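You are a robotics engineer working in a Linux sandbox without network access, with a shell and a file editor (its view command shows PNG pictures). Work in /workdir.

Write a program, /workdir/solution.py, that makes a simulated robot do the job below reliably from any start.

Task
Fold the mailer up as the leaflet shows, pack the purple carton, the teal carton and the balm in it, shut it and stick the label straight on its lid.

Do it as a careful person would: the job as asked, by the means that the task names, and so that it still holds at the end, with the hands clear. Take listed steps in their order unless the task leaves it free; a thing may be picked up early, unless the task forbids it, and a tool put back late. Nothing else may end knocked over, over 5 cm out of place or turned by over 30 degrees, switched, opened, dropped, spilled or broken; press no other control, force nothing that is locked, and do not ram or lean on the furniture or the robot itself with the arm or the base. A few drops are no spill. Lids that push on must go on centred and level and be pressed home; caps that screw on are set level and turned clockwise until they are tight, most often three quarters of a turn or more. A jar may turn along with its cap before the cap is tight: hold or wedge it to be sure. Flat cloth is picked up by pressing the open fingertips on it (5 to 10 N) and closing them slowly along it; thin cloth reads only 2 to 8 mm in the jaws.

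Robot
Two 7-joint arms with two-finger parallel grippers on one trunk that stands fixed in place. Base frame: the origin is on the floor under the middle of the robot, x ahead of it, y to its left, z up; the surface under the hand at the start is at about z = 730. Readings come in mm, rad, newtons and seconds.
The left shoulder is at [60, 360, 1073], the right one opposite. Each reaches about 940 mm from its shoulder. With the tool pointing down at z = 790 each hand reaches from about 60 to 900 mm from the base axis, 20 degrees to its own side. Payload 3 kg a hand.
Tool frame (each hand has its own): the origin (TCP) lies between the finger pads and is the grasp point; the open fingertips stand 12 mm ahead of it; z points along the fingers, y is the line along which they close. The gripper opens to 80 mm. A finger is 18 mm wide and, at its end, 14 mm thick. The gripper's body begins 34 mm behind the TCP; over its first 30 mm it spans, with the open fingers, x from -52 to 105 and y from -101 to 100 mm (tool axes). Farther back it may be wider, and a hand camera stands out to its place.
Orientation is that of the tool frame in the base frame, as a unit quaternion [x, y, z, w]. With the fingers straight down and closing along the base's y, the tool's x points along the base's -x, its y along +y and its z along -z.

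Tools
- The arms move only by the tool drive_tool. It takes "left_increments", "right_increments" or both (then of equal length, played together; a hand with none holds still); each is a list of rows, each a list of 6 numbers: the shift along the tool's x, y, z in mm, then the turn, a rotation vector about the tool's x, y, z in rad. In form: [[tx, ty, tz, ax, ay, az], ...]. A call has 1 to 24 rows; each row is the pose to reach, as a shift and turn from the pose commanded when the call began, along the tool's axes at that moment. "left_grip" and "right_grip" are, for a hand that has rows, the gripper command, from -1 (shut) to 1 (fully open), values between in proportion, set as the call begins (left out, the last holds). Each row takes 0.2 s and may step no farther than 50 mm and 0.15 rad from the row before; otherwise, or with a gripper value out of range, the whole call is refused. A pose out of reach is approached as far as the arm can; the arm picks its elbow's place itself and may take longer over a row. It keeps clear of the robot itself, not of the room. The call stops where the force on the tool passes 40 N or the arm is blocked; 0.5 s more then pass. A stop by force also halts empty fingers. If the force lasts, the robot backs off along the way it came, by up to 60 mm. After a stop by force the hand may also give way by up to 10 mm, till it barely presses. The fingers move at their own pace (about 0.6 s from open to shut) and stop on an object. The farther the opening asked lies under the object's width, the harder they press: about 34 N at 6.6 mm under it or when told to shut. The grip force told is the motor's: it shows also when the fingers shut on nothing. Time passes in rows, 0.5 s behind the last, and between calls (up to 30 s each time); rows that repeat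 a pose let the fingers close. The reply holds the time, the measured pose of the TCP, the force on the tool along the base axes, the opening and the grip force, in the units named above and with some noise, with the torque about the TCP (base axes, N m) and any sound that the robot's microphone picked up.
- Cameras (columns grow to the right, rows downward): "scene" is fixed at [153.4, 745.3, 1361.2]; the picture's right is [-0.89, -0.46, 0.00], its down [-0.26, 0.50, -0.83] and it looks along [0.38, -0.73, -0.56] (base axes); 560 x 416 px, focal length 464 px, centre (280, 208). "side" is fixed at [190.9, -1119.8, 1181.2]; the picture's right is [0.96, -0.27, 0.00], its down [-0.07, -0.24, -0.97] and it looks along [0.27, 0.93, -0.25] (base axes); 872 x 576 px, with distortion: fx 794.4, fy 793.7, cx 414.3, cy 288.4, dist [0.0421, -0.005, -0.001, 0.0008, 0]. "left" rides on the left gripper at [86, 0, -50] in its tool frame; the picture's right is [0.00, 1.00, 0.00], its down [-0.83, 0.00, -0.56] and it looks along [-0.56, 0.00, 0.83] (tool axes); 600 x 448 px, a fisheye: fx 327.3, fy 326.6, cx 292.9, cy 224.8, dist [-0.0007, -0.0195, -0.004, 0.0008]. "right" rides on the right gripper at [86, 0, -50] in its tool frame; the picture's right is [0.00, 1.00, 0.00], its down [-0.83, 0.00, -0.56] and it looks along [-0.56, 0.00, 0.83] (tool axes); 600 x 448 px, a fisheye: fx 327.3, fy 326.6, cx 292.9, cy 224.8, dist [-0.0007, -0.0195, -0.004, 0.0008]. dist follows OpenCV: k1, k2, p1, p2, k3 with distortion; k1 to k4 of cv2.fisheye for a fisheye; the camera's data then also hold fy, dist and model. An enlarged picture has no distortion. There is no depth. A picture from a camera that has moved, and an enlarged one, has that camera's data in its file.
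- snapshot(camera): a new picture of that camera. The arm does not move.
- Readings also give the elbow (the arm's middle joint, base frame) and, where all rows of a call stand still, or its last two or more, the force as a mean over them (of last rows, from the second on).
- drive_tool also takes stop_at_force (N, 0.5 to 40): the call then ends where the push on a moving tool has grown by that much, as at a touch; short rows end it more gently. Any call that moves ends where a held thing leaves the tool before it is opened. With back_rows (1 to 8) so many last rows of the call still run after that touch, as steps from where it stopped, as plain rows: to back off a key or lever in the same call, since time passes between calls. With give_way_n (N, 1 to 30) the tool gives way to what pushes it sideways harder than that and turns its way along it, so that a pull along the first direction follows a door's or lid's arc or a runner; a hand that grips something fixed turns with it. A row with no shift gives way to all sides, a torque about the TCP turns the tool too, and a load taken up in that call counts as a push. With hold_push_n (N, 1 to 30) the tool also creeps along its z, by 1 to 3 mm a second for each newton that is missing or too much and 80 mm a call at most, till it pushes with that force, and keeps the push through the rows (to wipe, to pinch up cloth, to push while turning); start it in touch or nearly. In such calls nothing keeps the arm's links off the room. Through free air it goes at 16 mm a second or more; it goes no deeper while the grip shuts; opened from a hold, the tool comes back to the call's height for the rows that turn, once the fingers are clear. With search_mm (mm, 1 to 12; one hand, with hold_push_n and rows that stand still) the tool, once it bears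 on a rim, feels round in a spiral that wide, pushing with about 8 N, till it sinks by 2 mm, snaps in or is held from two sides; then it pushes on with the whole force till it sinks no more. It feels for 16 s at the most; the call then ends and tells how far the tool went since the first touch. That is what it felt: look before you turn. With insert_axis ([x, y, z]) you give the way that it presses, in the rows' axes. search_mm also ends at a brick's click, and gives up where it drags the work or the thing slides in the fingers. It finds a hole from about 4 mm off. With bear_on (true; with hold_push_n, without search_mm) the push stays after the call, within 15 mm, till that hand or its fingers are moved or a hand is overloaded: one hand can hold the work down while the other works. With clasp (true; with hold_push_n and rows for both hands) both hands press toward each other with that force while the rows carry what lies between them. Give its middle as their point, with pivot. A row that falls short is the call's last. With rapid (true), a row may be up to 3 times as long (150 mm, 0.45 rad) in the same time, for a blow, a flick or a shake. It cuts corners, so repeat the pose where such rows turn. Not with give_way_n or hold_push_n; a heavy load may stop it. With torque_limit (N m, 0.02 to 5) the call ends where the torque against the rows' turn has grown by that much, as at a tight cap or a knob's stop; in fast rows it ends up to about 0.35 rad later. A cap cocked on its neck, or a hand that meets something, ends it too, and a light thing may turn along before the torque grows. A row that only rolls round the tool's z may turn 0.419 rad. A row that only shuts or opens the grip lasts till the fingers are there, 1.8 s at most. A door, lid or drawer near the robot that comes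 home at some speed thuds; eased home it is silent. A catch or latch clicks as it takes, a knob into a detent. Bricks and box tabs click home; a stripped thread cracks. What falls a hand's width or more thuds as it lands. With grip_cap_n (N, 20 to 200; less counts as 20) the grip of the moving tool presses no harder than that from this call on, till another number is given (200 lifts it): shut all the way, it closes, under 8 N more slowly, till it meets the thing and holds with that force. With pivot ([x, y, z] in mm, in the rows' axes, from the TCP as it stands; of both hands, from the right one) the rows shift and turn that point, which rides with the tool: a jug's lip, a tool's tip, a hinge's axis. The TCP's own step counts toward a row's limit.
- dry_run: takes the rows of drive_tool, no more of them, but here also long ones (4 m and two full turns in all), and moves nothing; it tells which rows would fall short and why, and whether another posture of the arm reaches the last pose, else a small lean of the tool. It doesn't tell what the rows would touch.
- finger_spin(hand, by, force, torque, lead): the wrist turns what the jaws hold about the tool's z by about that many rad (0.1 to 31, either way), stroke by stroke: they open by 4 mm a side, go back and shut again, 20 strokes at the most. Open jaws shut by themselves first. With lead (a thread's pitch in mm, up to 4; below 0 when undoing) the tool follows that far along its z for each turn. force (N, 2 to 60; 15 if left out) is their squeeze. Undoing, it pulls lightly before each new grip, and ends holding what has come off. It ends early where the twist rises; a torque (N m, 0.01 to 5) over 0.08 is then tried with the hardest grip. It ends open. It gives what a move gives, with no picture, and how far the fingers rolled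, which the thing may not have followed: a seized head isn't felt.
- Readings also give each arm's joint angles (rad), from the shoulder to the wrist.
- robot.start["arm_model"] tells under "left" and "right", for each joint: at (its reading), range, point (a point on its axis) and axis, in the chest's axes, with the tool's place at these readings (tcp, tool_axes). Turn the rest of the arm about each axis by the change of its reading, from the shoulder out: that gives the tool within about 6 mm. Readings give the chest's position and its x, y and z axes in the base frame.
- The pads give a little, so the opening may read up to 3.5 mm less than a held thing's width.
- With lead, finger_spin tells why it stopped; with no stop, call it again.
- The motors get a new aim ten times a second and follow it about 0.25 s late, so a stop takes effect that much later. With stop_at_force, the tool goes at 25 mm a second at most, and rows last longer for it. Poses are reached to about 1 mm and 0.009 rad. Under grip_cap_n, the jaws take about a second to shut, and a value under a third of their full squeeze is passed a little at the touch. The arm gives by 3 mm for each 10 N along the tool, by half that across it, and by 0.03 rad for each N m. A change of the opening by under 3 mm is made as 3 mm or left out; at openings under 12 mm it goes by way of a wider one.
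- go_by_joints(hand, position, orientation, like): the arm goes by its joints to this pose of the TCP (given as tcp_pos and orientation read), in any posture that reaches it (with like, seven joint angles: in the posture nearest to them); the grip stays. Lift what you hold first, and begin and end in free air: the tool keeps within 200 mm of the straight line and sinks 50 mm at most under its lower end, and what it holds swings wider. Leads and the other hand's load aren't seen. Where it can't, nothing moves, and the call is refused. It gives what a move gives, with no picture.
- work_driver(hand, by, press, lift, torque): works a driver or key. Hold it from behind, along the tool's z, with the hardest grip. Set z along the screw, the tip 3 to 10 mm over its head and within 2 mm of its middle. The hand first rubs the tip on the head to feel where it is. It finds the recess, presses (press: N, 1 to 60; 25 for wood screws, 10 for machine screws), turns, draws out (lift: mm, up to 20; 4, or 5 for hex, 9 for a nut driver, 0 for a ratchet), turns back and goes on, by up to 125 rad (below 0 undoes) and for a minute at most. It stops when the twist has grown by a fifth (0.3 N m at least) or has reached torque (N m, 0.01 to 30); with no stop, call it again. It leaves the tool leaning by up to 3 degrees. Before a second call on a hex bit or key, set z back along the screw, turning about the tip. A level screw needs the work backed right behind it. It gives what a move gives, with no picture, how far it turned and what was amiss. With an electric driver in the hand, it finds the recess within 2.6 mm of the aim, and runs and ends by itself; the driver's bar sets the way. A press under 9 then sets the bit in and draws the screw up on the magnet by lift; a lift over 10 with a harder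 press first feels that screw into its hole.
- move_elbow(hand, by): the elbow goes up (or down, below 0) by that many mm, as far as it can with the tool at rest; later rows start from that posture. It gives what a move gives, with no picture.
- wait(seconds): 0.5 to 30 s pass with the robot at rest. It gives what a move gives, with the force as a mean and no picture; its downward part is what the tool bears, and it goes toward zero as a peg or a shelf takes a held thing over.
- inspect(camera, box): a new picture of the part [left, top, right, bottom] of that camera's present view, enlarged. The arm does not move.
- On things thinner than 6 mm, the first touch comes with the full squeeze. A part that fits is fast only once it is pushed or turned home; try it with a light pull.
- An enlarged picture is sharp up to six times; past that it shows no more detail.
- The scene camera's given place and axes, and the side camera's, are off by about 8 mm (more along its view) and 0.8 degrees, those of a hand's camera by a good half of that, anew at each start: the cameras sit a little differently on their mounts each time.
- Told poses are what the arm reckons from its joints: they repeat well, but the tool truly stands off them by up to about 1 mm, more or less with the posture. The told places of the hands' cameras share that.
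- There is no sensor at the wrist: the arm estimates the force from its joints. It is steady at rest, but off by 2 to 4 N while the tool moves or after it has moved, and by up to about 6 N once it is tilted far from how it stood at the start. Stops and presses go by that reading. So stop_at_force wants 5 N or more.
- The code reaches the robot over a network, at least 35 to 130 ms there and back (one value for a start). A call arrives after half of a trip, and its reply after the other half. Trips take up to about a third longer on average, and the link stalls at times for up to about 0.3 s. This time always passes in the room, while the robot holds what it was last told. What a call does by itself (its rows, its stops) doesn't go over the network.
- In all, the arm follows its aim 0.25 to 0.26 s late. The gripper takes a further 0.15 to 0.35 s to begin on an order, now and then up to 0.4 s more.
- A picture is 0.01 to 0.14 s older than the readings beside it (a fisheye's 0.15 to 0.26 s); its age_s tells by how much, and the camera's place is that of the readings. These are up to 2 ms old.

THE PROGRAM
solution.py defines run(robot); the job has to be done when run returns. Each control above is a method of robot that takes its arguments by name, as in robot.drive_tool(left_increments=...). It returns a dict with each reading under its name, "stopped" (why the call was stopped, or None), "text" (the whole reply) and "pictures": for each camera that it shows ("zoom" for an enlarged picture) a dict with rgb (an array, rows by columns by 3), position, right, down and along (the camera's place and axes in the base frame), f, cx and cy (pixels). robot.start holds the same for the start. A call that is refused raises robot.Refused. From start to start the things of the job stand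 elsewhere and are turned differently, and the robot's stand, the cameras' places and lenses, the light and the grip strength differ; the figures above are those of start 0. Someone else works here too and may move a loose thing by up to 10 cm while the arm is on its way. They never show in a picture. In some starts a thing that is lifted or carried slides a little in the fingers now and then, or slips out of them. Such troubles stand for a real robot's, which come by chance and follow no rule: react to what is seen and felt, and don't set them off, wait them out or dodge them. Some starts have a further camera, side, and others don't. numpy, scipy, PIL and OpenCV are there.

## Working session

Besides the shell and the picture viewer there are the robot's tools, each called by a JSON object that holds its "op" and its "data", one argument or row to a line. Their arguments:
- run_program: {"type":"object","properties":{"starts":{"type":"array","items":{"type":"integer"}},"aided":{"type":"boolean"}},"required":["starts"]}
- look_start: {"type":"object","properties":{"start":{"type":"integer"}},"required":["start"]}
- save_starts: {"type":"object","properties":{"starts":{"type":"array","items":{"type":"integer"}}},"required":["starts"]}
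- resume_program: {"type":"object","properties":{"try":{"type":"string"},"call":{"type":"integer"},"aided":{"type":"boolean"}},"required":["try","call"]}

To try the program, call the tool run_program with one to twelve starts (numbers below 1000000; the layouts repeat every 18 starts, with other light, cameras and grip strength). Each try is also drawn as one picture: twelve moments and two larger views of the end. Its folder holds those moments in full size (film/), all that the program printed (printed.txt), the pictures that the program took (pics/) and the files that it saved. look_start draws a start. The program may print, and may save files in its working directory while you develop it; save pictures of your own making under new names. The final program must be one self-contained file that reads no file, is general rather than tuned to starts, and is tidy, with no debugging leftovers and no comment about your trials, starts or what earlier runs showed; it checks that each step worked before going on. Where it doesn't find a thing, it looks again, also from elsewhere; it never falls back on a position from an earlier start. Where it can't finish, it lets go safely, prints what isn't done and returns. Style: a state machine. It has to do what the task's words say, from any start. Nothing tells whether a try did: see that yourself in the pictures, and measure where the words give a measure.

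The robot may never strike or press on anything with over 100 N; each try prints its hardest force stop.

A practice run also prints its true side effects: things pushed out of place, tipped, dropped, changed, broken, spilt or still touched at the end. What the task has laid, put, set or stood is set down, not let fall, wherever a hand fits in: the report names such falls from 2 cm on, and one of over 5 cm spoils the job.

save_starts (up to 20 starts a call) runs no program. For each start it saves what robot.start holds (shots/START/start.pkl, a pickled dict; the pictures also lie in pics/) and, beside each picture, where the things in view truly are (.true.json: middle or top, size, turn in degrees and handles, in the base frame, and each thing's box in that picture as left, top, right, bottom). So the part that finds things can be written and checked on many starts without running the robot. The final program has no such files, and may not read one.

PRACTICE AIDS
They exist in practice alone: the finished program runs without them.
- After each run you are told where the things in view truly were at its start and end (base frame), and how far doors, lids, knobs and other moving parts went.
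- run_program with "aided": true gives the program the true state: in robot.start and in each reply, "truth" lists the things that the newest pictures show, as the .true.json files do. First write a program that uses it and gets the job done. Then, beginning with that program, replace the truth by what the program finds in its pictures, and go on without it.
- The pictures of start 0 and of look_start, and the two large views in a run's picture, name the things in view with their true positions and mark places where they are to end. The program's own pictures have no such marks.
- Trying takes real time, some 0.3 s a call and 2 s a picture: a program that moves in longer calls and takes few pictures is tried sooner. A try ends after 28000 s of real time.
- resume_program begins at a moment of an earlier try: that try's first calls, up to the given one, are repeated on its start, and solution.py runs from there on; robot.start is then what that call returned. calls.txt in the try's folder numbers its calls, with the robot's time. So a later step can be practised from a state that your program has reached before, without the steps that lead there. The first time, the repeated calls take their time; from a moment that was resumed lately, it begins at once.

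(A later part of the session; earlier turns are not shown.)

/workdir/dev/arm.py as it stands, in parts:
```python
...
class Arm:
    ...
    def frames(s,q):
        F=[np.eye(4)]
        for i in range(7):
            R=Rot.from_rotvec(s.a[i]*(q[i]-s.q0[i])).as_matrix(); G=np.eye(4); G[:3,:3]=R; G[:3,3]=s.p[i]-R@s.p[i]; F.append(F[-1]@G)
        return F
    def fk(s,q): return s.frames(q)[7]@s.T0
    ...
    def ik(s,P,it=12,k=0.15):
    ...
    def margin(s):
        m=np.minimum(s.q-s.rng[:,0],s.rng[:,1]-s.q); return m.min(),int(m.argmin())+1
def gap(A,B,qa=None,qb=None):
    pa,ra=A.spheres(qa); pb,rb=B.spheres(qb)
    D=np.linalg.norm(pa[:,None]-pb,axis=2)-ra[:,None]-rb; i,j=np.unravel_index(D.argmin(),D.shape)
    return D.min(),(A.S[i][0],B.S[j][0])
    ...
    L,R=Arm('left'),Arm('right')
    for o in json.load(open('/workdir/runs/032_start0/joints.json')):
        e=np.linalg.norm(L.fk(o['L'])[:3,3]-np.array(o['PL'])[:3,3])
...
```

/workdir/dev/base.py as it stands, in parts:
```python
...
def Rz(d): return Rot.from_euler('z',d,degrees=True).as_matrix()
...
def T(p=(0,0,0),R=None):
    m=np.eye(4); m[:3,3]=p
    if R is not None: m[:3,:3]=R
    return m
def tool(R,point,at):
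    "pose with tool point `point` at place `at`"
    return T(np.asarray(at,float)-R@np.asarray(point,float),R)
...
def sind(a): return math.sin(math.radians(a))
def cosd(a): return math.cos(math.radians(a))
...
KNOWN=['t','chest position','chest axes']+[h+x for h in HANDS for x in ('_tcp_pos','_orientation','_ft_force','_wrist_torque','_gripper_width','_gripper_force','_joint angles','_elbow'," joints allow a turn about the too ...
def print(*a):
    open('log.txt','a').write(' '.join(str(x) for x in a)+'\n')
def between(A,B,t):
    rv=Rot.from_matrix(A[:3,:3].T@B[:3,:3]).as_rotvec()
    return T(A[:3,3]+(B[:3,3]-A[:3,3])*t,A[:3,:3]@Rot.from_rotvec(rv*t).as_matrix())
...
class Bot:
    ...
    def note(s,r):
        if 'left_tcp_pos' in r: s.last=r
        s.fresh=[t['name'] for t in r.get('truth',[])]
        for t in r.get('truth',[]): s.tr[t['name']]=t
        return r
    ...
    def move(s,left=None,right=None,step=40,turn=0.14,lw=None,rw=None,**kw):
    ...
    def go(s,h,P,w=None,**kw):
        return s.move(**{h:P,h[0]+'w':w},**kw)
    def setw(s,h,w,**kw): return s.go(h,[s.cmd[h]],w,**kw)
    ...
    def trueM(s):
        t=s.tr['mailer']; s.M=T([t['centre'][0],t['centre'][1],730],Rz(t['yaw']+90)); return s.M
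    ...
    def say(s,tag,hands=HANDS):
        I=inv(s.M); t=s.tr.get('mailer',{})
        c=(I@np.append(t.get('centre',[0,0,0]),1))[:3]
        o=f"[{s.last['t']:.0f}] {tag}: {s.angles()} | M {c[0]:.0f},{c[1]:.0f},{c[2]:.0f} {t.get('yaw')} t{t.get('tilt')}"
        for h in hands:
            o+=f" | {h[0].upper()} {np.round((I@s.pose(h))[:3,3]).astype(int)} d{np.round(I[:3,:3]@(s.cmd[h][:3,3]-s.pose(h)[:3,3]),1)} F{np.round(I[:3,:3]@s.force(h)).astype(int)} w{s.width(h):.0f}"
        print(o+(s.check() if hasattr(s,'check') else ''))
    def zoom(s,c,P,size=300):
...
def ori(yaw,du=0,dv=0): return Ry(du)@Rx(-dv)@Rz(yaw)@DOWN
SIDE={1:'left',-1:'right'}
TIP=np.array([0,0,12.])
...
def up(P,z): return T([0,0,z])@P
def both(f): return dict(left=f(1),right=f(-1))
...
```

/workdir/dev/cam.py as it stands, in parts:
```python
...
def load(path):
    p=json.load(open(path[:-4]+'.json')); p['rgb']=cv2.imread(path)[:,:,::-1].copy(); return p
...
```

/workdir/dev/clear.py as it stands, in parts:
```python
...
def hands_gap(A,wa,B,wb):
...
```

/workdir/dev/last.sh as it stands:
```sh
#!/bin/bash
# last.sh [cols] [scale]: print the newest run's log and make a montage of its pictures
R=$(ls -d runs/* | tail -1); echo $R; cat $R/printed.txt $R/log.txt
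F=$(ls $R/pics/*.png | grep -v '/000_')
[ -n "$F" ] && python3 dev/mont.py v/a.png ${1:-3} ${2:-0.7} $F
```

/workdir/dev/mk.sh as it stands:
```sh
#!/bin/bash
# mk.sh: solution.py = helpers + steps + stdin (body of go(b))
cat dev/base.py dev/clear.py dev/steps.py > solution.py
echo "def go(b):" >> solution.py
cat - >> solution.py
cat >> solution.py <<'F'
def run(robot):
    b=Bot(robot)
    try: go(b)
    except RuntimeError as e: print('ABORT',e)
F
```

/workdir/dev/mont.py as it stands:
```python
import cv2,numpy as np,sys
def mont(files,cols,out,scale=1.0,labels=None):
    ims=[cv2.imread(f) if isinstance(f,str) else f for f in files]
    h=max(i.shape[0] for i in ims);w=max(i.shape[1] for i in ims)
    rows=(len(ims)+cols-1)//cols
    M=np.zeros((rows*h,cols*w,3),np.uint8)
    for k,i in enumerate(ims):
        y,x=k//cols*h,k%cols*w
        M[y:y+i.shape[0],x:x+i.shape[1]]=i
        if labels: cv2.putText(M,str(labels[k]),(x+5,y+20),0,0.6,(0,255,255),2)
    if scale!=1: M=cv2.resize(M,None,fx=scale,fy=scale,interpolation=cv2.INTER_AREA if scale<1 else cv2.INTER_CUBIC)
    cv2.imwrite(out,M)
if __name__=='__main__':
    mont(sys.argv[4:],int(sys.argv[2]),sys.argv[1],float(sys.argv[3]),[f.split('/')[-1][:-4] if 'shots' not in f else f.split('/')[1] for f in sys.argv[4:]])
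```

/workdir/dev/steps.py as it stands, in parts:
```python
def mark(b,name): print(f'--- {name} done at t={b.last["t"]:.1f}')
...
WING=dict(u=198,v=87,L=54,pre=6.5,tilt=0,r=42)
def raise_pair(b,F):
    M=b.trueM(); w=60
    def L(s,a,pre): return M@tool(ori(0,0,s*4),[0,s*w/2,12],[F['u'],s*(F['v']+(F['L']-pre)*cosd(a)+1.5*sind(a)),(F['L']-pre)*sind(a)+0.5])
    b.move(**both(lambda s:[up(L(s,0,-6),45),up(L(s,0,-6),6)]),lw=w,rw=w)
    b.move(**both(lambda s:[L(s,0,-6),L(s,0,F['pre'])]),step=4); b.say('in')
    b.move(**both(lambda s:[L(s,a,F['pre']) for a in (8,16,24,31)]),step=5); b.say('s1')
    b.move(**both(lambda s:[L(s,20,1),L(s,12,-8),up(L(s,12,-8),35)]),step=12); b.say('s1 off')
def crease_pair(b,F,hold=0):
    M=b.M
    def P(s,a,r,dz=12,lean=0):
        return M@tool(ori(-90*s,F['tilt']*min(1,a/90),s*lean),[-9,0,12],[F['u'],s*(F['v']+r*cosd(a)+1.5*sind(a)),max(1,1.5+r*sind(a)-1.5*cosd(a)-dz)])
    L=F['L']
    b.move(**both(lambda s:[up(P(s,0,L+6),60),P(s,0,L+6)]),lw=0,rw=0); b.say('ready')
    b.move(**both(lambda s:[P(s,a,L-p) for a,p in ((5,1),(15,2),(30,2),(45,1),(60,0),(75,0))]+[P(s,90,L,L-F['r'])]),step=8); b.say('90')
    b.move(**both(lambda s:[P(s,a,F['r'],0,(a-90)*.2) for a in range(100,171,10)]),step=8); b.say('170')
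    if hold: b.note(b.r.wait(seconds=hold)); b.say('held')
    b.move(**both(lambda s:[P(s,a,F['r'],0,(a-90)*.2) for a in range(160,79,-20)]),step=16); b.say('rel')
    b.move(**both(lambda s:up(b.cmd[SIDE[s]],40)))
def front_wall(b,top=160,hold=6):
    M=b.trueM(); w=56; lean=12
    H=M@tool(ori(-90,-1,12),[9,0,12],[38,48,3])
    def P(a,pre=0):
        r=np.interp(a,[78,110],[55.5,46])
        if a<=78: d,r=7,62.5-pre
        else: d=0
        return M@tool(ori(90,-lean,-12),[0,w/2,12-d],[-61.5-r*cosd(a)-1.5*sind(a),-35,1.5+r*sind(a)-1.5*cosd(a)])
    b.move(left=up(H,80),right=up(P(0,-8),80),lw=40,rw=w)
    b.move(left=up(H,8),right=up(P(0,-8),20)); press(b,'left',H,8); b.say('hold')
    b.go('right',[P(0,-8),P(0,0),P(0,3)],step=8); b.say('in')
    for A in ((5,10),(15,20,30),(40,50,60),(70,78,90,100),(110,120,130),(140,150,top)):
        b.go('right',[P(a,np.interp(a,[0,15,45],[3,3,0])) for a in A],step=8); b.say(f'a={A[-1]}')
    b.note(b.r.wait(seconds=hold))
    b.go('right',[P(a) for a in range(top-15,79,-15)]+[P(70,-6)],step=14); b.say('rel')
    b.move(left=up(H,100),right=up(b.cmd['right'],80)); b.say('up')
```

```bash
cd /workdir; cat > /tmp/fit.py <<'E'
import sys,json; sys.path.insert(0,'/workdir/dev')
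from arm import *
exec(open('/workdir/dev/base.py').read().replace('def print','def _p'))
from scipy.optimize import least_squares
L,R=Arm('left'),Arm('right'); M=T([449,162,730])
def q(A,P):
    for _ in range(6): A.ik(P)
    return A.q.copy()
B=[];Fr=[]
H=M@tool(ori(-90),TIP,[0,40,120])
for p in ([0,-45,120],[-50,-80,120],[-100,-95,120],[-150,-85,120],[-190,-60,120],[0,-50,170],[-100,-100,170],[-60,-85,120]):
    B.append((q(L,H),q(R,M@tool(ori(90),TIP,np.array(p)-[0,2.5,0]))))
Fr+=[(q(L,H),q(R,M@tool(ori(0),TIP,[u,-65,120]))) for u in(0,60,100)]
H=M@tool(ori(0),TIP,[0,90,120]); B.append((q(L,H),q(R,M@tool(ori(0),TIP,[-80,-57,120]))))
Fr+=[(q(L,H),q(R,M@tool(ori(0),TIP,[u,-55,120]))) for u in(0,-40,40,80)]
for o in json.load(open('/workdir/runs/032_start0/joints.json')): (B if o['tag']=='arm' else Fr).append((np.array(o['L']),np.array(o['R'])))
B.append((q(L,M@T([38,42,16],ori(-90,-1,12))),q(R,M@T([-94,-36,31],ori(90,-12,-12)))))
B.append((q(L,M@T([85,46,16],ori(-90))),q(R,M@T([-100,-50,50],ori(180,-45)))))
print([ (round(gap(L,R,*x)[0]),gap(L,R,*x)[1]) for x in B]); print([(round(gap(L,R,*x)[0]),gap(L,R,*x)[1]) for x in Fr])
def setS(x):
    for s in(L,R):
        W=s.p[4]; a5,a6,a7=s.a[4],s.a[5],s.a[6]; J=s.p[6]+a7*107
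        s.S=[(5,W-a6*x[0]+a5*k,x[1]) for k in np.linspace(x[2],200,8)]+[(6,W+(J-W)*k+a6*x[6],x[3]) for k in(0,.5,1)]+[(7,J+a7*k,x[4]) for k in np.linspace(x[5],-107,6)]
def res(x):
    setS(x); return np.r_[[gap(L,R,*c)[0] for c in B],[min(0,gap(L,R,*c)[0]) for c in Fr],0.02*(x-x0)]
rng=np.random.default_rng(0); best=[]
for i in range(12):
    x0=np.array([40,80,0,55,55,0,0.]); r=least_squares(res,x0+rng.normal(0,20,7),max_nfev=30); best.append((r.cost,r.x,r.fun))
best.sort(key=lambda b:b[0])
for b in best[:3]: print(b[0],b[1],b[2])
E
python3 /tmp/fit.py
```

```text
[(-23, (7, 5)), (28, (7, 5)), (64, (5, 7)), (63, (5, 7)), (65, (5, 7)), (-46, (7, 5)), (18, (5, 5)), (38, (7, 5)), (55, (7, 5)), (59, (5, 5)), (41, (5, 7)), (52, (5, 7)), (37, (5, 5))]
[(-5, (7, 5)), (16, (7, 5)), (47, (7, 5)), (29, (7, 5)), (35, (7, 5)), (35, (7, 5)), (55, (7, 5)), (60, (5, 7)), (69, (5, 5)), (43, (5, 5)), (56, (5, 5)), (100, (5, 7)), (114, (5, 5)), (49, (7, 5)), (96, (7, 6)), (92, (7, 5)), (137, (7, 6))]
89.80889954666988 [74.5 65.9 -5.2 48.8 43.8 -173.5 -0.0] [-0.1 1.4 -0.7 -1.9 2.3 -0.0 -1.7 0.6 -2.5 1.6 -7.0 8.0 3.8 0.0 0.0 0.0 0.0 0.0 0.0 0.0 0.0 0.0 -3.9 0.0 0.0 0.0 0.0 0.0 0.0 0.0 0.7 -0.3 -0.1 -0.1 -0.2 -3.5 -0.0]
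89.80889999481884 [74.5 65.9 -5.2 48.8 43.8 -173.5 0.0] [-0.1 1.4 -0.7 -1.9 2.3 -0.0 -1.7 0.6 -2.5 1.6 -7.0 8.0 3.8 0.0 0.0 0.0 0.0 0.0 0.0 0.0 0.0 0.0 -3.9 0.0 0.0 0.0 0.0 0.0 0.0 0.0 0.7 -0.3 -0.1 -0.1 -0.2 -3.5 0.0]
89.80890015798335 [74.5 65.9 -5.2 48.8 43.8 -173.5 0.0] [-0.1 1.4 -0.7 -1.9 2.3 -0.0 -1.7 0.6 -2.5 1.6 -7.0 8.0 3.8 0.0 0.0 0.0 0.0 0.0 0.0 0.0 0.0 0.0 -3.9 0.0 0.0 0.0 0.0 0.0 0.0 0.0 0.7 -0.3 -0.1 -0.1 -0.2 -3.5 0.0]
```

```bash
cd /workdir; sed -i '/^rng=/,$d' /tmp/fit.py; cat >> /tmp/fit.py <<'E'
print(np.round(L.a,2).tolist(),np.round(R.a,2).tolist())
x=[74.5,65.9,-5.2,48.8,43.8,-173.5,0]; setS(x)
print([ (round(gap(L,R,*x)[0]),gap(L,R,*x)[1]) for x in B]); print([(round(gap(L,R,*x)[0]),gap(L,R,*x)[1]) for x in Fr])
for c in B[:5]:
    print([ (A.frames(qq)[5]@np.r_[A.p[4],1])[:3]-A.fk(qq)[:3,3] for A,qq in zip((L,R),c)],[A.frames(qq)[5][:3,:3]@A.a[5] for A,qq in zip((L,R),c)])
E
python3 /tmp/fit.py | tail -8
```

```text
[[0.0, 0.0, -1.0], [0.33, 0.95, 0.0], [0.14, -0.05, -0.99], [0.41, 0.91, 0.01], [-0.78, 0.35, 0.52], [0.41, 0.91, -0.0], [0.0, 0.0, 1.0]] [[0.0, 0.0, 1.0], [-0.11, 0.99, 0.0], [-0.15, -0.02, 0.99], [-0.21, 0.98, -0.02], [0.81, 0.17, -0.56], [-0.2, 0.98, -0.0], [0.0, -0.0, -1.0]]
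[(0, (7, 7)), (1, (5, 7)), (-1, (5, 7)), (-2, (5, 7)), (2, (5, 7)), (0, (6, 7)), (-2, (5, 7)), (1, (5, 7)), (-2, (5, 7)), (2, (5, 7)), (-7, (5, 7)), (8, (5, 7)), (4, (5, 5))]
[(17, (7, 7)), (33, (7, 7)), (57, (7, 7)), (36, (5, 7)), (11, (5, 7)), (63, (7, 7)), (78, (6, 7)), (14, (5, 7)), (30, (5, 5)), (-4, (5, 5)), (13, (5, 5)), (49, (7, 5)), (66, (7, 5)), (54, (7, 6)), (95, (6, 6)), (59, (7, 6)), (110, (7, 6))]
[array([-81.0, 34.6, 207.0]), array([-45.0, -75.7, 207.0])] [array([0.4, 0.9, -0.0]), array([-0.9, 0.5, -0.0])]
[array([-81.0, 34.6, 207.0]), array([-42.2, -77.2, 207.0])] [array([0.4, 0.9, -0.0]), array([-0.9, 0.5, -0.0])]
[array([-81.0, 34.6, 207.0]), array([-37.8, -79.5, 207.0])] [array([0.4, 0.9, -0.0]), array([-0.9, 0.4, -0.0])]
[array([-81.0, 34.6, 207.0]), array([-29.8, -82.8, 207.0])] [array([0.4, 0.9, -0.0]), array([-0.9, 0.3, -0.0])]
[array([-81.0, 34.6, 207.0]), array([-20.3, -85.6, 207.0])] [array([0.4, 0.9, -0.0]), array([-1.0, 0.2, -0.0])]
```

```bash
cd /workdir; sed -i 's/W=s.p\[4\]; a5,a6,a7=s.a\[4\],s.a\[5\],s.a\[6\];/sg=1 if h=="left" else -1; W=s.p[4]; a5,a6,a7=sg*s.a[4],s.a[5],sg*s.a[6];/' dev/arm.py
sed -i '/^def setS/,$d' /tmp/fit.py; python3 /tmp/fit.py
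```

```text
[(0, (6, 6)), (9, (5, 6)), (7, (5, 6)), (5, (5, 6)), (3, (5, 6)), (5, (6, 7)), (13, (5, 6)), (9, (5, 6)), (5, (5, 6)), (7, (5, 6)), (7, (5, 6)), (23, (5, 6)), (37, (5, 5))]
[(17, (6, 6)), (33, (6, 6)), (57, (6, 6)), (45, (5, 6)), (19, (5, 6)), (62, (6, 6)), (78, (6, 6)), (27, (5, 6)), (74, (5, 6)), (14, (5, 6)), (46, (5, 6)), (80, (5, 6)), (121, (5, 5)), (56, (7, 7)), (96, (6, 6)), (107, (7, 7)), (156, (7, 7))]
```

```bash
cd /workdir; cat > dev/off.py <<'E'
import sys; sys.path.insert(0,'/workdir/dev')
from arm import Arm,gap
exec(open('/workdir/dev/base.py').read().replace('def print','def _p'))
exec(open('/workdir/dev/clear.py').read())
AL,AR=Arm('left'),Arm('right')
def solve(A,P,fresh):
    if fresh:
        A.q=A.q0.copy(); X=A.fk(A.q)
        for t in np.linspace(0,1,6)[1:]: A.ik(between(X,P,t),6)
    return A.ik(P,8)
def ev(pairs,wl=40,wr=40,hands=True):
    "pairs: list of (PL,PR); returns min arm gap, min hand gap, min joint margin, max err"
    g=hg=(999,);jm=(9,);err=0
    for i,(PL,PR) in enumerate(pairs):
        for n,A,P in(('L',AL,PL),('R',AR,PR)):
            err=max(err,solve(A,P,i==0)); m,j=A.margin(); jm=min(jm,(round(float(m),2),n+str(j),i))
        d,k=gap(AL,AR); g=min(g,(round(d),k,i))
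        if hands: d,k=hands_gap(PL,wl,PR,wr); hg=min(hg,(round(d),k,i))
    return f'arm{g} hand{hg} jm{jm} err{err:.0f}'
E
cat > /tmp/a.py <<'E'
exec(open('/workdir/dev/off.py').read())
def fw(edge,yc,yaw,hv,hl,lv,ll,lean=12,w=56,hu=38):
    M=T([0,yc,730],Rz(yaw)); M[0,3]=edge-14-(M@[-124,lv,0,1])[0]
    H=M@tool(ori(-90,-1,hl),[9,0,12],[hu,hv,3])
    def P(a):
        r=np.interp(a,[78,110],[55.5,46]); d=0
        if a<=78: d,r=7,62.5
        return M@tool(ori(90,-lean,-ll),[0,w/2,12-d],[-61.5-r*cosd(a)-1.5*sind(a),lv,1.5+r*sind(a)-1.5*cosd(a)])
    return ev([(H,P(a)) for a in(0,30,60,90,120,160)],40,w)
for cfg in ((0,48,12,-35,12),(0,55,20,-45,15),(0,60,25,-45,15),(15,48,12,-35,12),(15,55,20,-40,12),(25,48,12,-35,12)):
    print(cfg)
    for edge,yc in((225,65),(285,220),(350,15),(360,150)): print('   ',edge,yc,fw(edge,yc,*cfg))
E
python3 /tmp/a.py
```

```text
(0, 48, 12, -35, 12)
    225 65 arm(-3, (5, 5), 0) hand(2, 'box/box', 5) jm(0.32, 'L4', 1) err0
    285 220 arm(-19, (5, 7), 3) hand(2, 'box/box', 5) jm(0.31, 'L4', 4) err0
    350 15 arm(30, (5, 7), 3) hand(2, 'box/box', 5) jm(0.26, 'R6', 0) err0
    360 150 arm(-8, (5, 7), 3) hand(2, 'box/box', 5) jm(0.55, 'R6', 0) err0
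(0, 55, 20, -45, 15)
    225 65 arm(2, (5, 5), 0) hand(30, 'box/box', 5) jm(0.52, 'L4', 1) err0
    285 220 arm(45, (5, 6), 5) hand(30, 'box/box', 5) jm(0.45, 'L4', 0) err0
    350 15 arm(61, (5, 7), 3) hand(30, 'box/box', 5) jm(0.18, 'R6', 0) err0
    360 150 arm(28, (5, 6), 4) hand(30, 'box/box', 5) jm(0.43, 'R6', 0) err0
(0, 60, 25, -45, 15)
    225 65 arm(26, (6, 5), 0) hand(39, 'box/box', 5) jm(0.5, 'L4', 1) err0
    285 220 arm(71, (5, 6), 5) hand(39, 'box/box', 5) jm(0.46, 'L4', 0) err0
    350 15 arm(73, (5, 7), 3) hand(39, 'box/box', 5) jm(0.18, 'R6', 0) err0
    360 150 arm(55, (5, 6), 5) hand(39, 'box/box', 5) jm(0.43, 'R6', 0) err0
(15, 48, 12, -35, 12)
    225 65 arm(52, (7, 7), 5) hand(2, 'box/box', 5) jm(0.15, 'R6', 0) err0
    285 220 arm(5, (5, 7), 2) hand(2, 'box/box', 5) jm(0.21, 'L4', 3) err0
    350 15 arm(52, (7, 7), 5) hand(2, 'box/box', 5) jm(0.24, 'R6', 0) err0
    360 150 arm(25, (5, 7), 2) hand(2, 'box/box', 5) jm(0.47, 'L4', 1) err0
(15, 55, 20, -40, 12)
    225 65 arm(35, (5, 6), 5) hand(21, 'box/box', 5) jm(0.13, 'R6', 0) err0
    285 220 arm(37, (6, 6), 5) hand(21, 'box/box', 5) jm(0.41, 'L4', 0) err0
    350 15 arm(80, (7, 7), 5) hand(21, 'box/box', 5) jm(0.23, 'R6', 0) err0
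    360 150 arm(43, (5, 7), 2) hand(21, 'box/box', 5) jm(0.43, 'L4', 3) err0
(25, 48, 12, -35, 12)
    225 65 arm(52, (7, 7), 5) hand(2, 'box/box', 5) jm(0.12, 'R6', 0) err0
    285 220 arm(-7, (5, 6), 5) hand(2, 'box/box', 5) jm(0.4, 'L4', 1) err0
    350 15 arm(52, (7, 7), 5) hand(2, 'box/box', 5) jm(0.26, 'R6', 0) err0
    360 150 arm(51, (5, 7), 2) hand(2, 'box/box', 5) jm(0.39, 'L4', 0) err0
```

```bash
cd /workdir; cat > /tmp/b.py <<'E'
exec(open('/workdir/dev/off.py').read())
print(np.round(AL.rng,2).tolist(),np.round(AR.rng,2).tolist())
for p,R in (((364,-30,760),ori(90,-12,-15)),((240,20,760),ori(90,-12,-15)),((357,126,880),ori(90,-12,-12))):
    solve(AR,T(p,R),True); print(np.round(AR.q,2).tolist())
E
python3 /tmp/b.py
```

```text
[[-2.86, 2.86], [-1.73, 1.73], [-2.86, 2.86], [0.1, 3.04], [-2.86, 2.86], [-0.58, 3.12], [-3.65, 2.08]] [[-2.86, 2.86], [-1.73, 1.73], [-2.86, 2.86], [0.1, 3.04], [-2.86, 2.86], [-0.58, 3.12], [-3.65, 2.08]]
[0.74, 0.49, 0.07, 2.67, -0.02, -0.35, -0.78]
[0.38, 0.52, 0.54, 2.48, -2.08, 0.26, 1.28]
[0.64, 0.32, 0.34, 2.32, -0.58, 0.27, -0.11]
```

```bash
cd /workdir; sed -i 's/ori(-90,-1,12),\[9,0,12\],\[38,48,3\]/ori(-90,-1,24),[9,0,12],[38,62,3]/; s/ori(90,-lean,-12)/ori(90,-lean,-15)/; s/sind(a),-35,1.5+r/sind(a),-42,1.5+r/' dev/steps.py
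dev/mk.sh <<'E'
    b.trueM()
    front_wall(b); mark(b,'front')
    b.zoom('side',[0,0,30],500)
E
```

```text
(no output)
```

{"op": "resume_program", "data": {
  "try": "029_start0",
  "call": 20,
  "aided": true
}}

```text
start 0: the program ran to its end; ended at 67 s after 16 calls; force stops 1, the hardest at 40 N; side effects: none; picture: runs/033_start0/film.png
truly, at the start (base frame, mm): mailer middle [529.0, 147.0, 731.0], turned -106.0 degrees; purple carton middle [774.0, -134.0, 749.0], turned -12.0 degrees; mailer inside top [533.0, 146.0, 733.0], turned -106.0 degrees; teal carton middle [760.0, -189.0, 749.0], turned -15.0 degrees; balm middle [746.0, -244.0, 747.0], turned -18.0 degrees; label middle [410.0, -187.0, 805.0], turned -76.0 degrees; label feeder middle [447.0, -178.0, 767.0], turned -76.0 degrees; swatch stick middle [624.0, -368.0, 748.0], turned 89.0 degrees; swatch stick middle [658.0, -368.0, 748.0], turned 90.0 degrees; mailer front wall middle [440.0, 173.0, 731.0], turned to 0.0 degrees (shut 90.0, open 0.0); swatch stick middle [691.0, -368.0, 748.0], turned 91.0 degrees; mailer back wall middle [618.0, 121.0, 731.0], turned to -0.0 degrees (shut 90.0, open 0.0); mailer left outer wall middle [565.0, 272.0, 731.0], turned to 0.0 degrees (shut 90.0, open 0.0); mailer right outer wall middle [492.0, 23.0, 731.0], turned to 0.0 degrees (shut 90.0, open 0.0); mailer left front ear middle [475.0, 291.0, 731.0], turned to -0.0 degrees (shut 90.0, open 0.0); mailer right front ear middle [406.0, 56.0, 731.0], turned to -0.0 degrees (shut 90.0, open 0.0)
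truly, at the end (base frame, mm): mailer middle [493.0, 176.0, 732.0], turned -68.0 degrees; purple carton middle [774.0, -134.0, 749.0], turned -12.0 degrees; mailer inside top [497.0, 177.0, 733.0], turned -68.0 degrees; teal carton middle [760.0, -189.0, 749.0], turned -15.0 degrees; balm middle [746.0, -244.0, 747.0], turned -18.0 degrees; label middle [410.0, -187.0, 805.0], turned -76.0 degrees; mailer front wall middle [415.0, 145.0, 753.0], turned to 44.7 degrees (shut 90.0, open 0.0); mailer left outer wall middle [444.0, 296.0, 732.0], turned to 0.3 degrees (shut 90.0, open 0.0); mailer back wall middle [579.0, 211.0, 732.0], turned to -0.0 degrees (shut 90.0, open 0.0); mailer left front ear middle [370.0, 258.0, 753.0], turned to 0.0 degrees (shut 90.0, open 0.0); mailer left back ear middle [532.0, 324.0, 732.0], turned to 0.6 degrees (shut 90.0, open 0.0); mailer left wall top middle [431.0, 329.0, 732.0], turned to 0.1 degrees (shut 90.0, open 0.0); mailer right front ear middle [462.0, 31.0, 753.0], turned to 0.0 degrees (shut 90.0, open 0.0); mailer left inner wall middle [418.0, 361.0, 732.0], turned to -0.0 degrees (shut 90.0, open 0.0); mailer left lid wing middle [633.0, 324.0, 755.0], turned to 95.9 degrees (shut 90.0, open 0.0); mailer right outer wall middle [542.0, 55.0, 732.0], turned to 0.0 degrees (shut 90.0, open 0.0)
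truly, parts that move: mailer front wall turns from 90 (shut) to 0 (open) degrees: 0 at the start, 0 to 87.3 on the way, 44.7 at the end; mailer back wall turns from 90 (shut) to 0 (open) degrees: -0 at the start, -0 to 0.4 on the way, -0 at the end; mailer left outer wall turns from 90 (shut) to 0 (open) degrees: 0 at the start, 0 to 0.6 on the way, 0.3 at the end; mailer right outer wall turns from 90 (shut) to 0 (open) degrees: 0 at the start, 0 to 0 on the way, 0 at the end; mailer left front ear turns from 90 (shut) to 0 (open) degrees: -0 at the start, -0 to -0 on the way, 0 at the end; mailer right front ear turns from 90 (shut) to 0 (open) degrees: -0 at the start, -0 to -0 on the way, 0 at the end; mailer right lid wing turns from 90 (shut) to 0 (open) degrees: 97 at the start, 97 to 97 on the way, 97 at the end; mailer left lid wing turns from 90 (shut) to 0 (open) degrees: 96.4 at the start, 95.9 to 96.4 on the way, 95.9 at the end
```

```bash
cd /workdir; dev/last.sh 1 1 2>/dev/null| cut -c1-260
```

```text
runs/033_start0
[45] hold: LLW=96 | M 0,0,1 -90.0 t0 | L [37 58 17] d[-1.5 1.0 -7.8] F[ 1 -4 23] w40 | R [-106  -44   31] d[0.1 0.2 -0.8] F[-1  0 -1] w56
[47] in: LLW=96 | M 0,0,1 -89.0 t0 | L [37 59 17] d[-1.7 0.5 -7.8] F[ 1 -3 23] w40 | R [-97 -43  11] d[2.2 -0.1 -0.6] F[-6 -1  1] w56
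[48] a=10: FW=8 LLW=96 | M 0,0,1 -89.0 t0 | L [37 59 17] d[-1.7 0.5 -7.8] F[ 1 -3 23] w40 | R [-96 -43  20] d[2.3 -0.2 1.0] F[-5 -1 -1] w56
[49] a=30: FW=25 LLW=96 | M 1,0,1 -89.0 t0 | L [38 59 18] d[-2.0 0.3 -7.9] F[ 1 -3 23] w40 | R [-91 -44  40] d[2.2 0.6 1.3] F[-4 -2 -3] w56
[51] a=60: FW=55 LLW=96 | M 1,0,1 -89.0 t0 | L [38 59 18] d[-2.0 0.3 -7.9] F[ 1 -3 23] w40 | R [-70 -43  66] d[2.6 0.1 -0.1] F[-5 -2  0] w56
[53] a=100: FW=87 | M 5,1,1 -86.0 t0 | L [38 60 17] d[-2.5 -1.0 -7.7] F[ 4  0 22] w40 | R [-32 -45  68] d[2.6 -0.1 -0.9] F[-6 -2  1] w57 !L:body/front wall -2, L:body/left front ear -0, R:finger/front wall 3
  TEXT stopped in row 6 (left hand): the force on the tool passed its limit at 40 N (the readings are from after the stop); the commanded pose is now the measured one
[55] a=130: FW=72 | M 24,8,2 -76.0 t0 | L [40 64 18] d[0.0 0.0 0.0] F[0 2 4] w40 | R [-19 -45  58] d[0.0 0.0 0.0] F[-1 -1 -1] w56 !R:finger/front wall -1
[57] a=160: FW=64 | M 44,14,1 -68.0 t0 | L [40 64 18] d[0.3 0.5 0.2] F[-1  2  5] w40 | R [  6 -45  38] d[-0.2 -0.4 -1.8] F[-2  0  0] w56 !R:body/front wall 1, R:finger/front wall -3
[65] rel: FW=45 LLW=96 | M 44,14,1 -68.0 t0 | L [39 64 18] d[0.8 0.3 0.4] F[-1  2  4] w40 | R [-60 -44  77] d[0.0 0.5 -1.1] F[ 0 -1  0] w56
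[67] up: FW=45 LLW=96 | M 44,14,2 -68.0 t0 | L [ 36  58 117] d[1.9 1.2 0.3] F[-1  1  1] w40 | R [-60 -44 157] d[0.2 0.4 -1.1] F[ 0 -1  0] w56
--- front done at t=66.7
```

```bash
cd /workdir; sed -i 's/ori(-90,-1,24),\[9,0,12\],\[38,62,3\]/ori(-90,-2,22),[9,0,12],[92,55,4]/; s/lw=40,rw=w/lw=80,rw=w/' dev/steps.py
dev/mk.sh <<'E'
    b.trueM()
    front_wall(b); mark(b,'front')
    raise_pair(b,WING); crease_pair(b,WING,2); mark(b,'wings')
    b.zoom('side',[0,0,30],500)
E
```

```text
(no output)
```

{"op": "resume_program", "data": {
  "try": "027_start0",
  "call": 10,
  "aided": true
}}

```text
start 0: the program ran to its end; ended at 67 s after 26 calls; force stops 1, the hardest at 40 N; side effects: none; picture: runs/034_start0/film.png
truly, at the start (base frame, mm): mailer middle [529.0, 147.0, 731.0], turned -106.0 degrees; purple carton middle [774.0, -134.0, 749.0], turned -12.0 degrees; mailer inside top [533.0, 146.0, 733.0], turned -106.0 degrees; teal carton middle [760.0, -189.0, 749.0], turned -15.0 degrees; balm middle [746.0, -244.0, 747.0], turned -18.0 degrees; label middle [410.0, -187.0, 805.0], turned -76.0 degrees; label feeder middle [447.0, -178.0, 767.0], turned -76.0 degrees; swatch stick middle [624.0, -368.0, 748.0], turned 89.0 degrees; swatch stick middle [658.0, -368.0, 748.0], turned 90.0 degrees; mailer front wall middle [440.0, 173.0, 731.0], turned to 0.0 degrees (shut 90.0, open 0.0); swatch stick middle [691.0, -368.0, 748.0], turned 91.0 degrees; mailer back wall middle [618.0, 121.0, 731.0], turned to -0.0 degrees (shut 90.0, open 0.0); mailer left outer wall middle [565.0, 272.0, 731.0], turned to 0.0 degrees (shut 90.0, open 0.0); mailer right outer wall middle [492.0, 23.0, 731.0], turned to 0.0 degrees (shut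 90.0, open 0.0); mailer left front ear middle [475.0, 291.0, 731.0], turned to -0.0 degrees (shut 90.0, open 0.0); mailer right front ear middle [406.0, 56.0, 731.0], turned to -0.0 degrees (shut 90.0, open 0.0)
truly, at the end (base frame, mm): mailer middle [449.0, 163.0, 732.0], turned -88.0 degrees; purple carton middle [774.0, -134.0, 749.0], turned -12.0 degrees; mailer inside top [453.0, 163.0, 733.0], turned -88.0 degrees; teal carton middle [760.0, -189.0, 749.0], turned -15.0 degrees; balm middle [746.0, -244.0, 747.0], turned -18.0 degrees; label middle [410.0, -187.0, 805.0], turned -76.0 degrees; mailer right lid wing middle [637.0, 85.0, 755.0], turned to 97.1 degrees (shut 90.0, open 0.0); mailer left lid wing middle [632.0, 253.0, 755.0], turned to 96.9 degrees (shut 90.0, open 0.0); mailer lid middle [634.0, 169.0, 731.0], turned to 0.0 degrees (shut 90.0, open 0.0); mailer right back ear middle [545.0, 43.0, 732.0], turned to 0.1 degrees (shut 90.0, open 0.0); mailer left back ear middle [537.0, 288.0, 732.0], turned to 0.0 degrees (shut 90.0, open 0.0); mailer tuck flap middle [722.0, 171.0, 732.0], turned to 0.1 degrees (shut 90.0, open 0.0); mailer back wall middle [543.0, 166.0, 732.0], turned to -0.0 degrees (shut 90.0, open 0.0); mailer right outer wall middle [453.0, 33.0, 732.0], turned to 0.0 degrees (shut 90.0, open 0.0); mailer left outer wall middle [446.0, 293.0, 732.0], turned to 0.0 degrees (shut 90.0, open 0.0); pink towel middle [608.0, 485.0, 753.0], its own corners [[664.0, 573.0, 733.0], [552.0, 499.0, 732.0], [489.0, 439.0, 733.0], [775.0, 494.0, 733.0]], 30% lying open
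truly, parts that move: mailer front wall turns from 90 (shut) to 0 (open) degrees: 0 at the start, 0 to 156.7 on the way, 91.2 at the end; mailer back wall turns from 90 (shut) to 0 (open) degrees: -0 at the start, -0 to 4.3 on the way, -0 at the end; mailer left outer wall turns from 90 (shut) to 0 (open) degrees: 0 at the start, 0 to 0.8 on the way, 0 at the end; mailer right outer wall turns from 90 (shut) to 0 (open) degrees: 0 at the start, 0 to 0.7 on the way, 0 at the end; mailer left front ear turns from 90 (shut) to 0 (open) degrees: -0 at the start, -33.6 to -0 on the way, -33.6 at the end; mailer right front ear turns from 90 (shut) to 0 (open) degrees: -0 at the start, -64.3 to -0 on the way, -33.6 at the end; mailer left wall top turns from 90 (shut) to 0 (open) degrees: 0.1 at the start, 0.1 to 0.1 on the way, 0.1 at the end; mailer right wall top turns from 90 (shut) to 0 (open) degrees: 0.1 at the start, 0.1 to 0.1 on the way, 0.1 at the end
```

```bash
cd /workdir; dev/last.sh 1 1 2>/dev/null| cut -c1-260
```

```text
runs/034_start0
[22] hold:  | M 0,0,1 -90.0 t0 | L [92 51 18] d[-2.4 0.6 -7.5] F[ 2  1 18] w80 | R [-106  -44   31] d[-0.1 0.7 -0.1] F[0 0 1] w56
[24] in:  | M 0,0,1 -90.0 t0 | L [92 51 18] d[-2.4 0.6 -7.5] F[ 2  2 18] w80 | R [-98 -44  11] d[3.1 0.5 -0.6] F[-9 -2  4] w57
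[25] a=10: FW=6 | M 0,0,2 -90.0 t0 | L [92 52 18] d[-2.7 0.4 -7.6] F[ 3  2 18] w79 | R [-97 -45  19] d[2.6 1.6 1.8] F[-6 -3  0] w57
[26] a=30: BW=4 FW=12 | M 1,0,6 -89.0 t4 | L [92 51 19] d[-3.0 0.5 -8.1] F[ 3  1 20] w79 | R [-93 -45  38] d[4.0 1.7 3.0] F[-11  -4  -1] w58
[28] a=60: FW=55 | M 2,0,2 -89.0 t0 | L [92 52 18] d[-3.2 0.2 -7.6] F[ 3  2 18] w79 | R [-70 -44  64] d[1.8 1.0 1.3] F[-4 -3  0] w57
[30] a=100: FW=95 | M 2,0,1 -89.0 t0 | L [93 52 18] d[-3.4 -0.1 -7.7] F[ 3  2 18] w79 | R [-31 -45  68] d[1.4 -0.0 -0.6] F[-6  0  2] w56
[32] a=130: FW=127 | M 2,0,1 -89.0 t0 | L [92 52 18] d[-3.3 -0.0 -7.7] F[ 3  1 18] w79 | R [ -9 -45  56] d[0.9 -0.4 -1.1] F[-3  3  4] w56
[34] a=160: FW=147 RFE=-27 | M 2,0,1 -89.0 t0 | L [92 52 18] d[-3.3 -0.0 -7.8] F[ 4  2 17] w79 | R [  3 -44  44] d[3.6 -1.0 -8.7] F[-11  -3  20] w57 !L:body/front wall 3
[42] rel: FW=91 RFE=-34 | M 2,0,1 -89.0 t0 | L [92 52 18] d[-3.3 -0.0 -7.6] F[ 3  2 18] w79 | R [-59 -44  76] d[-1.0 0.3 0.2] F[-1  0  0] w56
[44] up: FW=91 LFE=-34 RFE=-34 | M 1,0,2 -88.0 t0 | L [ 92  51 118] d[-0.2 0.2 -0.0] F[-2  1  0] w80 | R [-60 -43 156] d[-0.5 -0.6 0.0] F[-2  1  0] w56
--- front done at t=43.6
[49] in:  | M 0,1,2 -88.0 t0 | L [199 111  15] d[-0.8 -5.1 -0.4] F[-1 12  4] w62 | R [ 200 -110   15] d[-1.7 4.5 -0.6] F[ -1 -13   6] w62
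[51] s1: LLW=28 RLW=26 | M 0,1,2 -88.0 t0 | L [199 105  40] d[-0.7 -5.8 -1.0] F[-2 13  6] w62 | R [ 200 -104   39] d[-2.2 4.7 0.2] F[ -1 -12   4] w62 !HANDS body/body 11
[52] s1 off: LLW=10 RLW=9 | M -1,1,2 -88.0 t0 | L [198 119  62] d[0.2 -0.1 0.9] F[1 1 1] w60 | R [ 198 -118   62] d[-0.5 -0.8 1.0] F[-1 -1  0] w60
  TEXT stopped in row 14 (right hand): the force on the tool passed its limit at 40 N (the readings are from after the stop); the commanded pose is now the measured one
[56] ready: LLW=10 RLW=9 | M -1,1,2 -88.0 t0 | L [198 156  13] d[0.0 0.0 0.0] F[ 0  0 -1] w0 | R [ 199 -156   13] d[0.0 0.0 0.0] F[-1  0 -1] w10
[59] 90: LLW=90 RLW=90 | M -1,1,2 -88.0 t0 | L [198  98  56] d[0.1 -0.1 0.0] F[0 3 1] w0 | R [197 -98  56] d[0.8 0.0 -0.4] F[ 0 -3  1] w0 !L:finger/left lid wing 4
[61] 170: LLW=172 RLW=172 | M 0,1,2 -88.0 t0 | L [198  58  20] d[-0.3 -0.1 -1.2] F[-1  2  3] w0 | R [198 -58  21] d[0.0 0.2 -1.7] F[-2 -1  3] w0
[64] held: LLW=172 RLW=172 | M 0,1,2 -88.0 t0 | L [198  58  20] d[-0.3 0.0 -1.0] F[-1  2  4] w0 | R [198 -58  21] d[0.0 0.1 -1.6] F[-1  0  3] w0
[66] rel: LLW=97 RLW=97 | M -1,1,2 -88.0 t0 | L [198 104  55] d[-0.0 0.4 -0.1] F[-1  2  0] w0 | R [ 198 -105   55] d[0.4 0.5 -0.4] F[ 0 -1  0] w0
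--- wings done at t=66.4
```

```bash
cd /workdir; python3 - <<'E'
s=open('dev/steps.py').read()
s=s.replace('top=160','top=141').replace("(110,120,130),(140,150,top)","(110,120,130),(top,)")
s=s.replace("b.move(**both(lambda s:[up(P(s,0,L+6),60),P(s,0,L+6)]),lw=0,rw=0); b.say('ready')","b.move(**both(lambda s:[up(P(s,0,L+6),60),up(P(s,0,L+6),8)]),lw=0,rw=0); b.move(**both(lambda s:P(s,0,L+6)),step=4); b.say('ready')")
s+='''
def about(axis,point,a): return tool(Rot.from_rotvec(np.radians(a)*np.array(axis,float)).as_matrix(),point,point)
def front_grip(s,v,lean=0,out=0):
    return about((0,-1,0),(-61.5,0,1.5),lean)@tool(ori(-90*s,0,s*out),TIP,[-61.5,v,25])
def hold_front(b,s,v,lean=0,out=0):
    h=SIDE[s]; G=b.M@front_grip(s,v,lean,out)
    b.go(h,[up(G,70)],44); b.go(h,G,step=15); b.setw(h,0); b.say('hold front')
    return G
def lid_pose(a,beta): return about((0,-1,0),(61.5,0,1.5),a)@about((0,-1,0),(124,0,1.5),beta-a)
def back_wall(b,d=60):
    M=b.trueM()
    G=tool(ori(180,5),TIP,[124+d,-87,13])
    b.go('right',up(M@G,70),40)
    hold_front(b,1,-30,10)
    b.go('right',M@G,step=15); b.setw('right',0); b.say('wing')
    for A in (((8,8),(16,16),(24,22)),((35,25),(45,25),(55,25)),((70,25),(85,25),(100,20)),((115,12),(125,8),(137,4))):
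        b.go('right',[M@lid_pose(*a)@G for a in A],step=8); b.say(f'a={A[-1]}')
    b.note(b.r.wait(seconds=7)); b.say('held')
    b.zoom('side',[50,0,50],500)
    b.go('right',[M@lid_pose(*a)@G for a in((120,6),(100,9),(82,10))],step=8); b.say('back')
    b.setw('right',30); b.go('right',up(b.cmd['right'],80)); b.say('off')
'''
open('dev/steps.py','w').write(s)
E
dev/mk.sh <<'E'
    b.trueM()
    front_wall(b); mark(b,'front')
    raise_pair(b,WING); crease_pair(b,WING,2); mark(b,'wings')
    back_wall(b); mark(b,'back')
    b.zoom('side',[50,0,50],500)
E
```

```text
(no output)
```

{"op": "resume_program", "data": {
  "try": "027_start0",
  "call": 10,
  "aided": true
}}

```text
start 0: the program ran to its end; ended at 101 s after 42 calls; force stops 0; side effects: swap box front is still touched; picture: runs/035_start0/film.png
truly, at the start (base frame, mm): mailer middle [529.0, 147.0, 731.0], turned -106.0 degrees; purple carton middle [774.0, -134.0, 749.0], turned -12.0 degrees; mailer inside top [533.0, 146.0, 733.0], turned -106.0 degrees; teal carton middle [760.0, -189.0, 749.0], turned -15.0 degrees; balm middle [746.0, -244.0, 747.0], turned -18.0 degrees; label middle [410.0, -187.0, 805.0], turned -76.0 degrees; label feeder middle [447.0, -178.0, 767.0], turned -76.0 degrees; swatch stick middle [624.0, -368.0, 748.0], turned 89.0 degrees; swatch stick middle [658.0, -368.0, 748.0], turned 90.0 degrees; mailer front wall middle [440.0, 173.0, 731.0], turned to 0.0 degrees (shut 90.0, open 0.0); swatch stick middle [691.0, -368.0, 748.0], turned 91.0 degrees; mailer back wall middle [618.0, 121.0, 731.0], turned to -0.0 degrees (shut 90.0, open 0.0); mailer left outer wall middle [565.0, 272.0, 731.0], turned to 0.0 degrees (shut 90.0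, open 0.0); mailer right outer wall middle [492.0, 23.0, 731.0], turned to 0.0 degrees (shut 90.0, open 0.0); mailer left front ear middle [475.0, 291.0, 731.0], turned to -0.0 degrees (shut 90.0, open 0.0); mailer right front ear middle [406.0, 56.0, 731.0], turned to -0.0 degrees (shut 90.0, open 0.0)
truly, at the end (base frame, mm): mailer middle [448.0, 165.0, 732.0], turned -89.0 degrees; purple carton middle [774.0, -134.0, 749.0], turned -12.0 degrees; mailer inside top [452.0, 165.0, 733.0], turned -89.0 degrees; teal carton middle [760.0, -189.0, 749.0], turned -15.0 degrees; balm middle [746.0, -244.0, 747.0], turned -18.0 degrees; label middle [410.0, -187.0, 805.0], turned -76.0 degrees; mailer front wall middle [381.0, 163.0, 762.0], turned to 79.8 degrees (shut 90.0, open 0.0); mailer right front ear middle [384.0, 41.0, 761.0], turned to -0.9 degrees (shut 90.0, open 0.0); mailer right lid wing middle [598.0, 81.0, 810.0], turned to 90.3 degrees (shut 90.0, open 0.0); mailer right outer wall middle [451.0, 35.0, 732.0], turned to 0.1 degrees (shut 90.0, open 0.0); mailer back wall middle [522.0, 167.0, 761.0], turned to 68.1 degrees (shut 90.0, open 0.0); mailer lid middle [593.0, 168.0, 787.0], turned to -70.8 degrees (shut 90.0, open 0.0); mailer left front ear middle [378.0, 286.0, 761.0], turned to -0.9 degrees (shut 90.0, open 0.0); mailer right wall top middle [452.0, 0.0, 732.0], turned to 0.1 degrees (shut 90.0, open 0.0); mailer right back ear middle [524.0, 44.0, 759.0], turned to -0.4 degrees (shut 90.0, open 0.0); mailer left outer wall middle [446.0, 295.0, 732.0], turned to 0.0 degrees (shut 90.0, open 0.0)
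truly, parts that move: mailer front wall turns from 90 (shut) to 0 (open) degrees: 0 at the start, 0 to 137.5 on the way, 79.8 at the end; mailer back wall turns from 90 (shut) to 0 (open) degrees: -0 at the start, -0 to 134.4 on the way, 68.1 at the end; mailer left outer wall turns from 90 (shut) to 0 (open) degrees: 0 at the start, 0 to 0.8 on the way, 0 at the end; mailer right outer wall turns from 90 (shut) to 0 (open) degrees: 0 at the start, 0 to 2 on the way, 0.1 at the end; mailer left front ear turns from 90 (shut) to 0 (open) degrees: -0 at the start, -0.9 to -0 on the way, -0.9 at the end; mailer right front ear turns from 90 (shut) to 0 (open) degrees: -0 at the start, -5.6 to -0 on the way, -0.9 at the end; mailer left wall top turns from 90 (shut) to 0 (open) degrees: 0.1 at the start, 0.1 to 0.1 on the way, 0.1 at the end; mailer right wall top turns from 90 (shut) to 0 (open) degrees: 0.1 at the start, 0.1 to 0.1 on the way, 0.1 at the end
```

```bash
cd /workdir; dev/last.sh 2 0.8 2>/dev/null| cut -c1-260 | sed -n '9,13p;21,$p'
```

```text
[33] a=141: FW=137 RFE=-3 | M 2,0,1 -89.0 t0 | L [92 52 18] d[-3.3 0.3 -7.7] F[ 4  2 17] w79 | R [ -3 -44  51] d[1.7 -0.8 -2.6] F[-5  0  6] w56
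[41] rel: FW=80 | M 2,0,1 -89.0 t0 | L [92 52 18] d[-3.2 0.3 -7.6] F[ 3  2 17] w79 | R [-59 -44  76] d[-0.6 0.5 -0.2] F[ 2 -1  0] w56
[43] up: FW=80 | M 1,0,2 -89.0 t0 | L [ 92  51 118] d[-0.7 -0.0 0.1] F[-1  2  1] w80 | R [-59 -43 156] d[-0.7 0.0 0.1] F[-1  0  0] w56
--- front done at t=43.1
[49] in:  | M 0,0,2 -89.0 t0 | L [198 110  15] d[-0.4 -4.9 -0.6] F[ 1 12  1] w62 | R [ 199 -110   15] d[-1.2 4.7 -0.5] F[ -1 -12   5] w62
--- wings done at t=69.2
[78] hold front: FW=80 RLW=98 | M 1,1,2 -89.0 t0 | L [-67 -30  36] d[-0.4 0.4 0.4] F[0 1 2] w3 | R [186 -86  94] d[-0.9 -0.8 0.8] F[ 0 -1  0] w40 !L:finger/front wall -1
[81] wing: FW=80 RLW=90 | M 1,-0,2 -89.0 t0 | L [-67 -31  36] d[-0.4 0.5 0.4] F[0 0 1] w3 | R [186 -86  24] d[-1.2 -0.6 0.6] F[0 1 1] w3 !L:finger/front wall -1, R:body/right lid wing -0, R:finger/right lid wing -1
[83] a=(24, 22): BW=8 FW=86 L=9 RLW=90 | M -2,0,8 -89.0 t6 | L [-69 -31  36] d[1.0 0.5 0.1] F[-5  0  2] w3 | R [169 -87  72] d[-2.1 -0.3 -0.7] F[5 0 0] w3 !L:finger/front wall -6, R:finger/right lid wing -0
[85] a=(55, 25): BW=13 FW=94 L=7 RLW=90 ROW=2 | M -6,0,14 -90.0 t11 | L [-72 -30  36] d[4.0 0.3 0.2] F[-13   1   3] w3 | R [150 -89 103] d[-7.2 1.6 -3.0] F[13 -3  5] w3 !L:finger/front wall -10
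[87] a=(100, 20): BW=86 FW=82 L=-60 RLW=90 | M -4,0,1 -89.0 t0 | L [-71 -30  36] d[3.2 0.2 0.3] F[-9  0  1] w3 | R [105 -87 112] d[-4.9 0.2 -5.8] F[ 8 -5 10] w3 !L:finger/front wall -1, R:body/right lid wing -2, R:finger/right lid wing -0
[88] a=(137, 4): BW=134 FW=81 L=-129 RLW=90 | M -1,1,2 -89.0 t0 | L [-68 -30  36] d[0.4 0.3 0.5] F[-4  1  0] w3 | R [ 75 -86  75] d[-0.4 -1.2 -3.4] F[ 0 -1  8] w3 !L:finger/front wall -0, R:body/right lid wing -1, R:finger/right lid wing -0, HANDS body/box 6
[96] held: BW=134 FW=80 L=-130 RLW=90 | M 0,1,2 -89.0 t0 | L [-68 -30  36] d[-0.0 0.4 0.6] F[-3  0  0] w3 | R [ 76 -86  74] d[-0.6 -1.1 -2.4] F[ 1 -1  7] w3 !L:finger/front wall -0, R:body/right lid wing -0, R:finger/right lid wing -0, HANDS body/box 6
[99] back: BW=81 FW=80 L=-71 RLW=90 | M 0,1,2 -89.0 t0 | L [-67 -31  36] d[-0.4 0.7 0.6] F[-2  0  0] w3 | R [127 -86  97] d[-0.9 -1.5 -0.2] F[ 1 -1  1] w3 !L:finger/front wall -0, R:body/right lid wing -0, R:finger/right lid wing -0
[101] off: BW=68 FW=80 L=-71 RLW=90 | M 1,1,2 -89.0 t0 | L [-67 -31  36] d[-0.6 0.6 0.7] F[-1  0  0] w3 | R [127 -86 176] d[-0.5 -0.7 0.7] F[ 2 -1 -1] w30 !L:finger/front wall -0
--- back done at t=100.8
```

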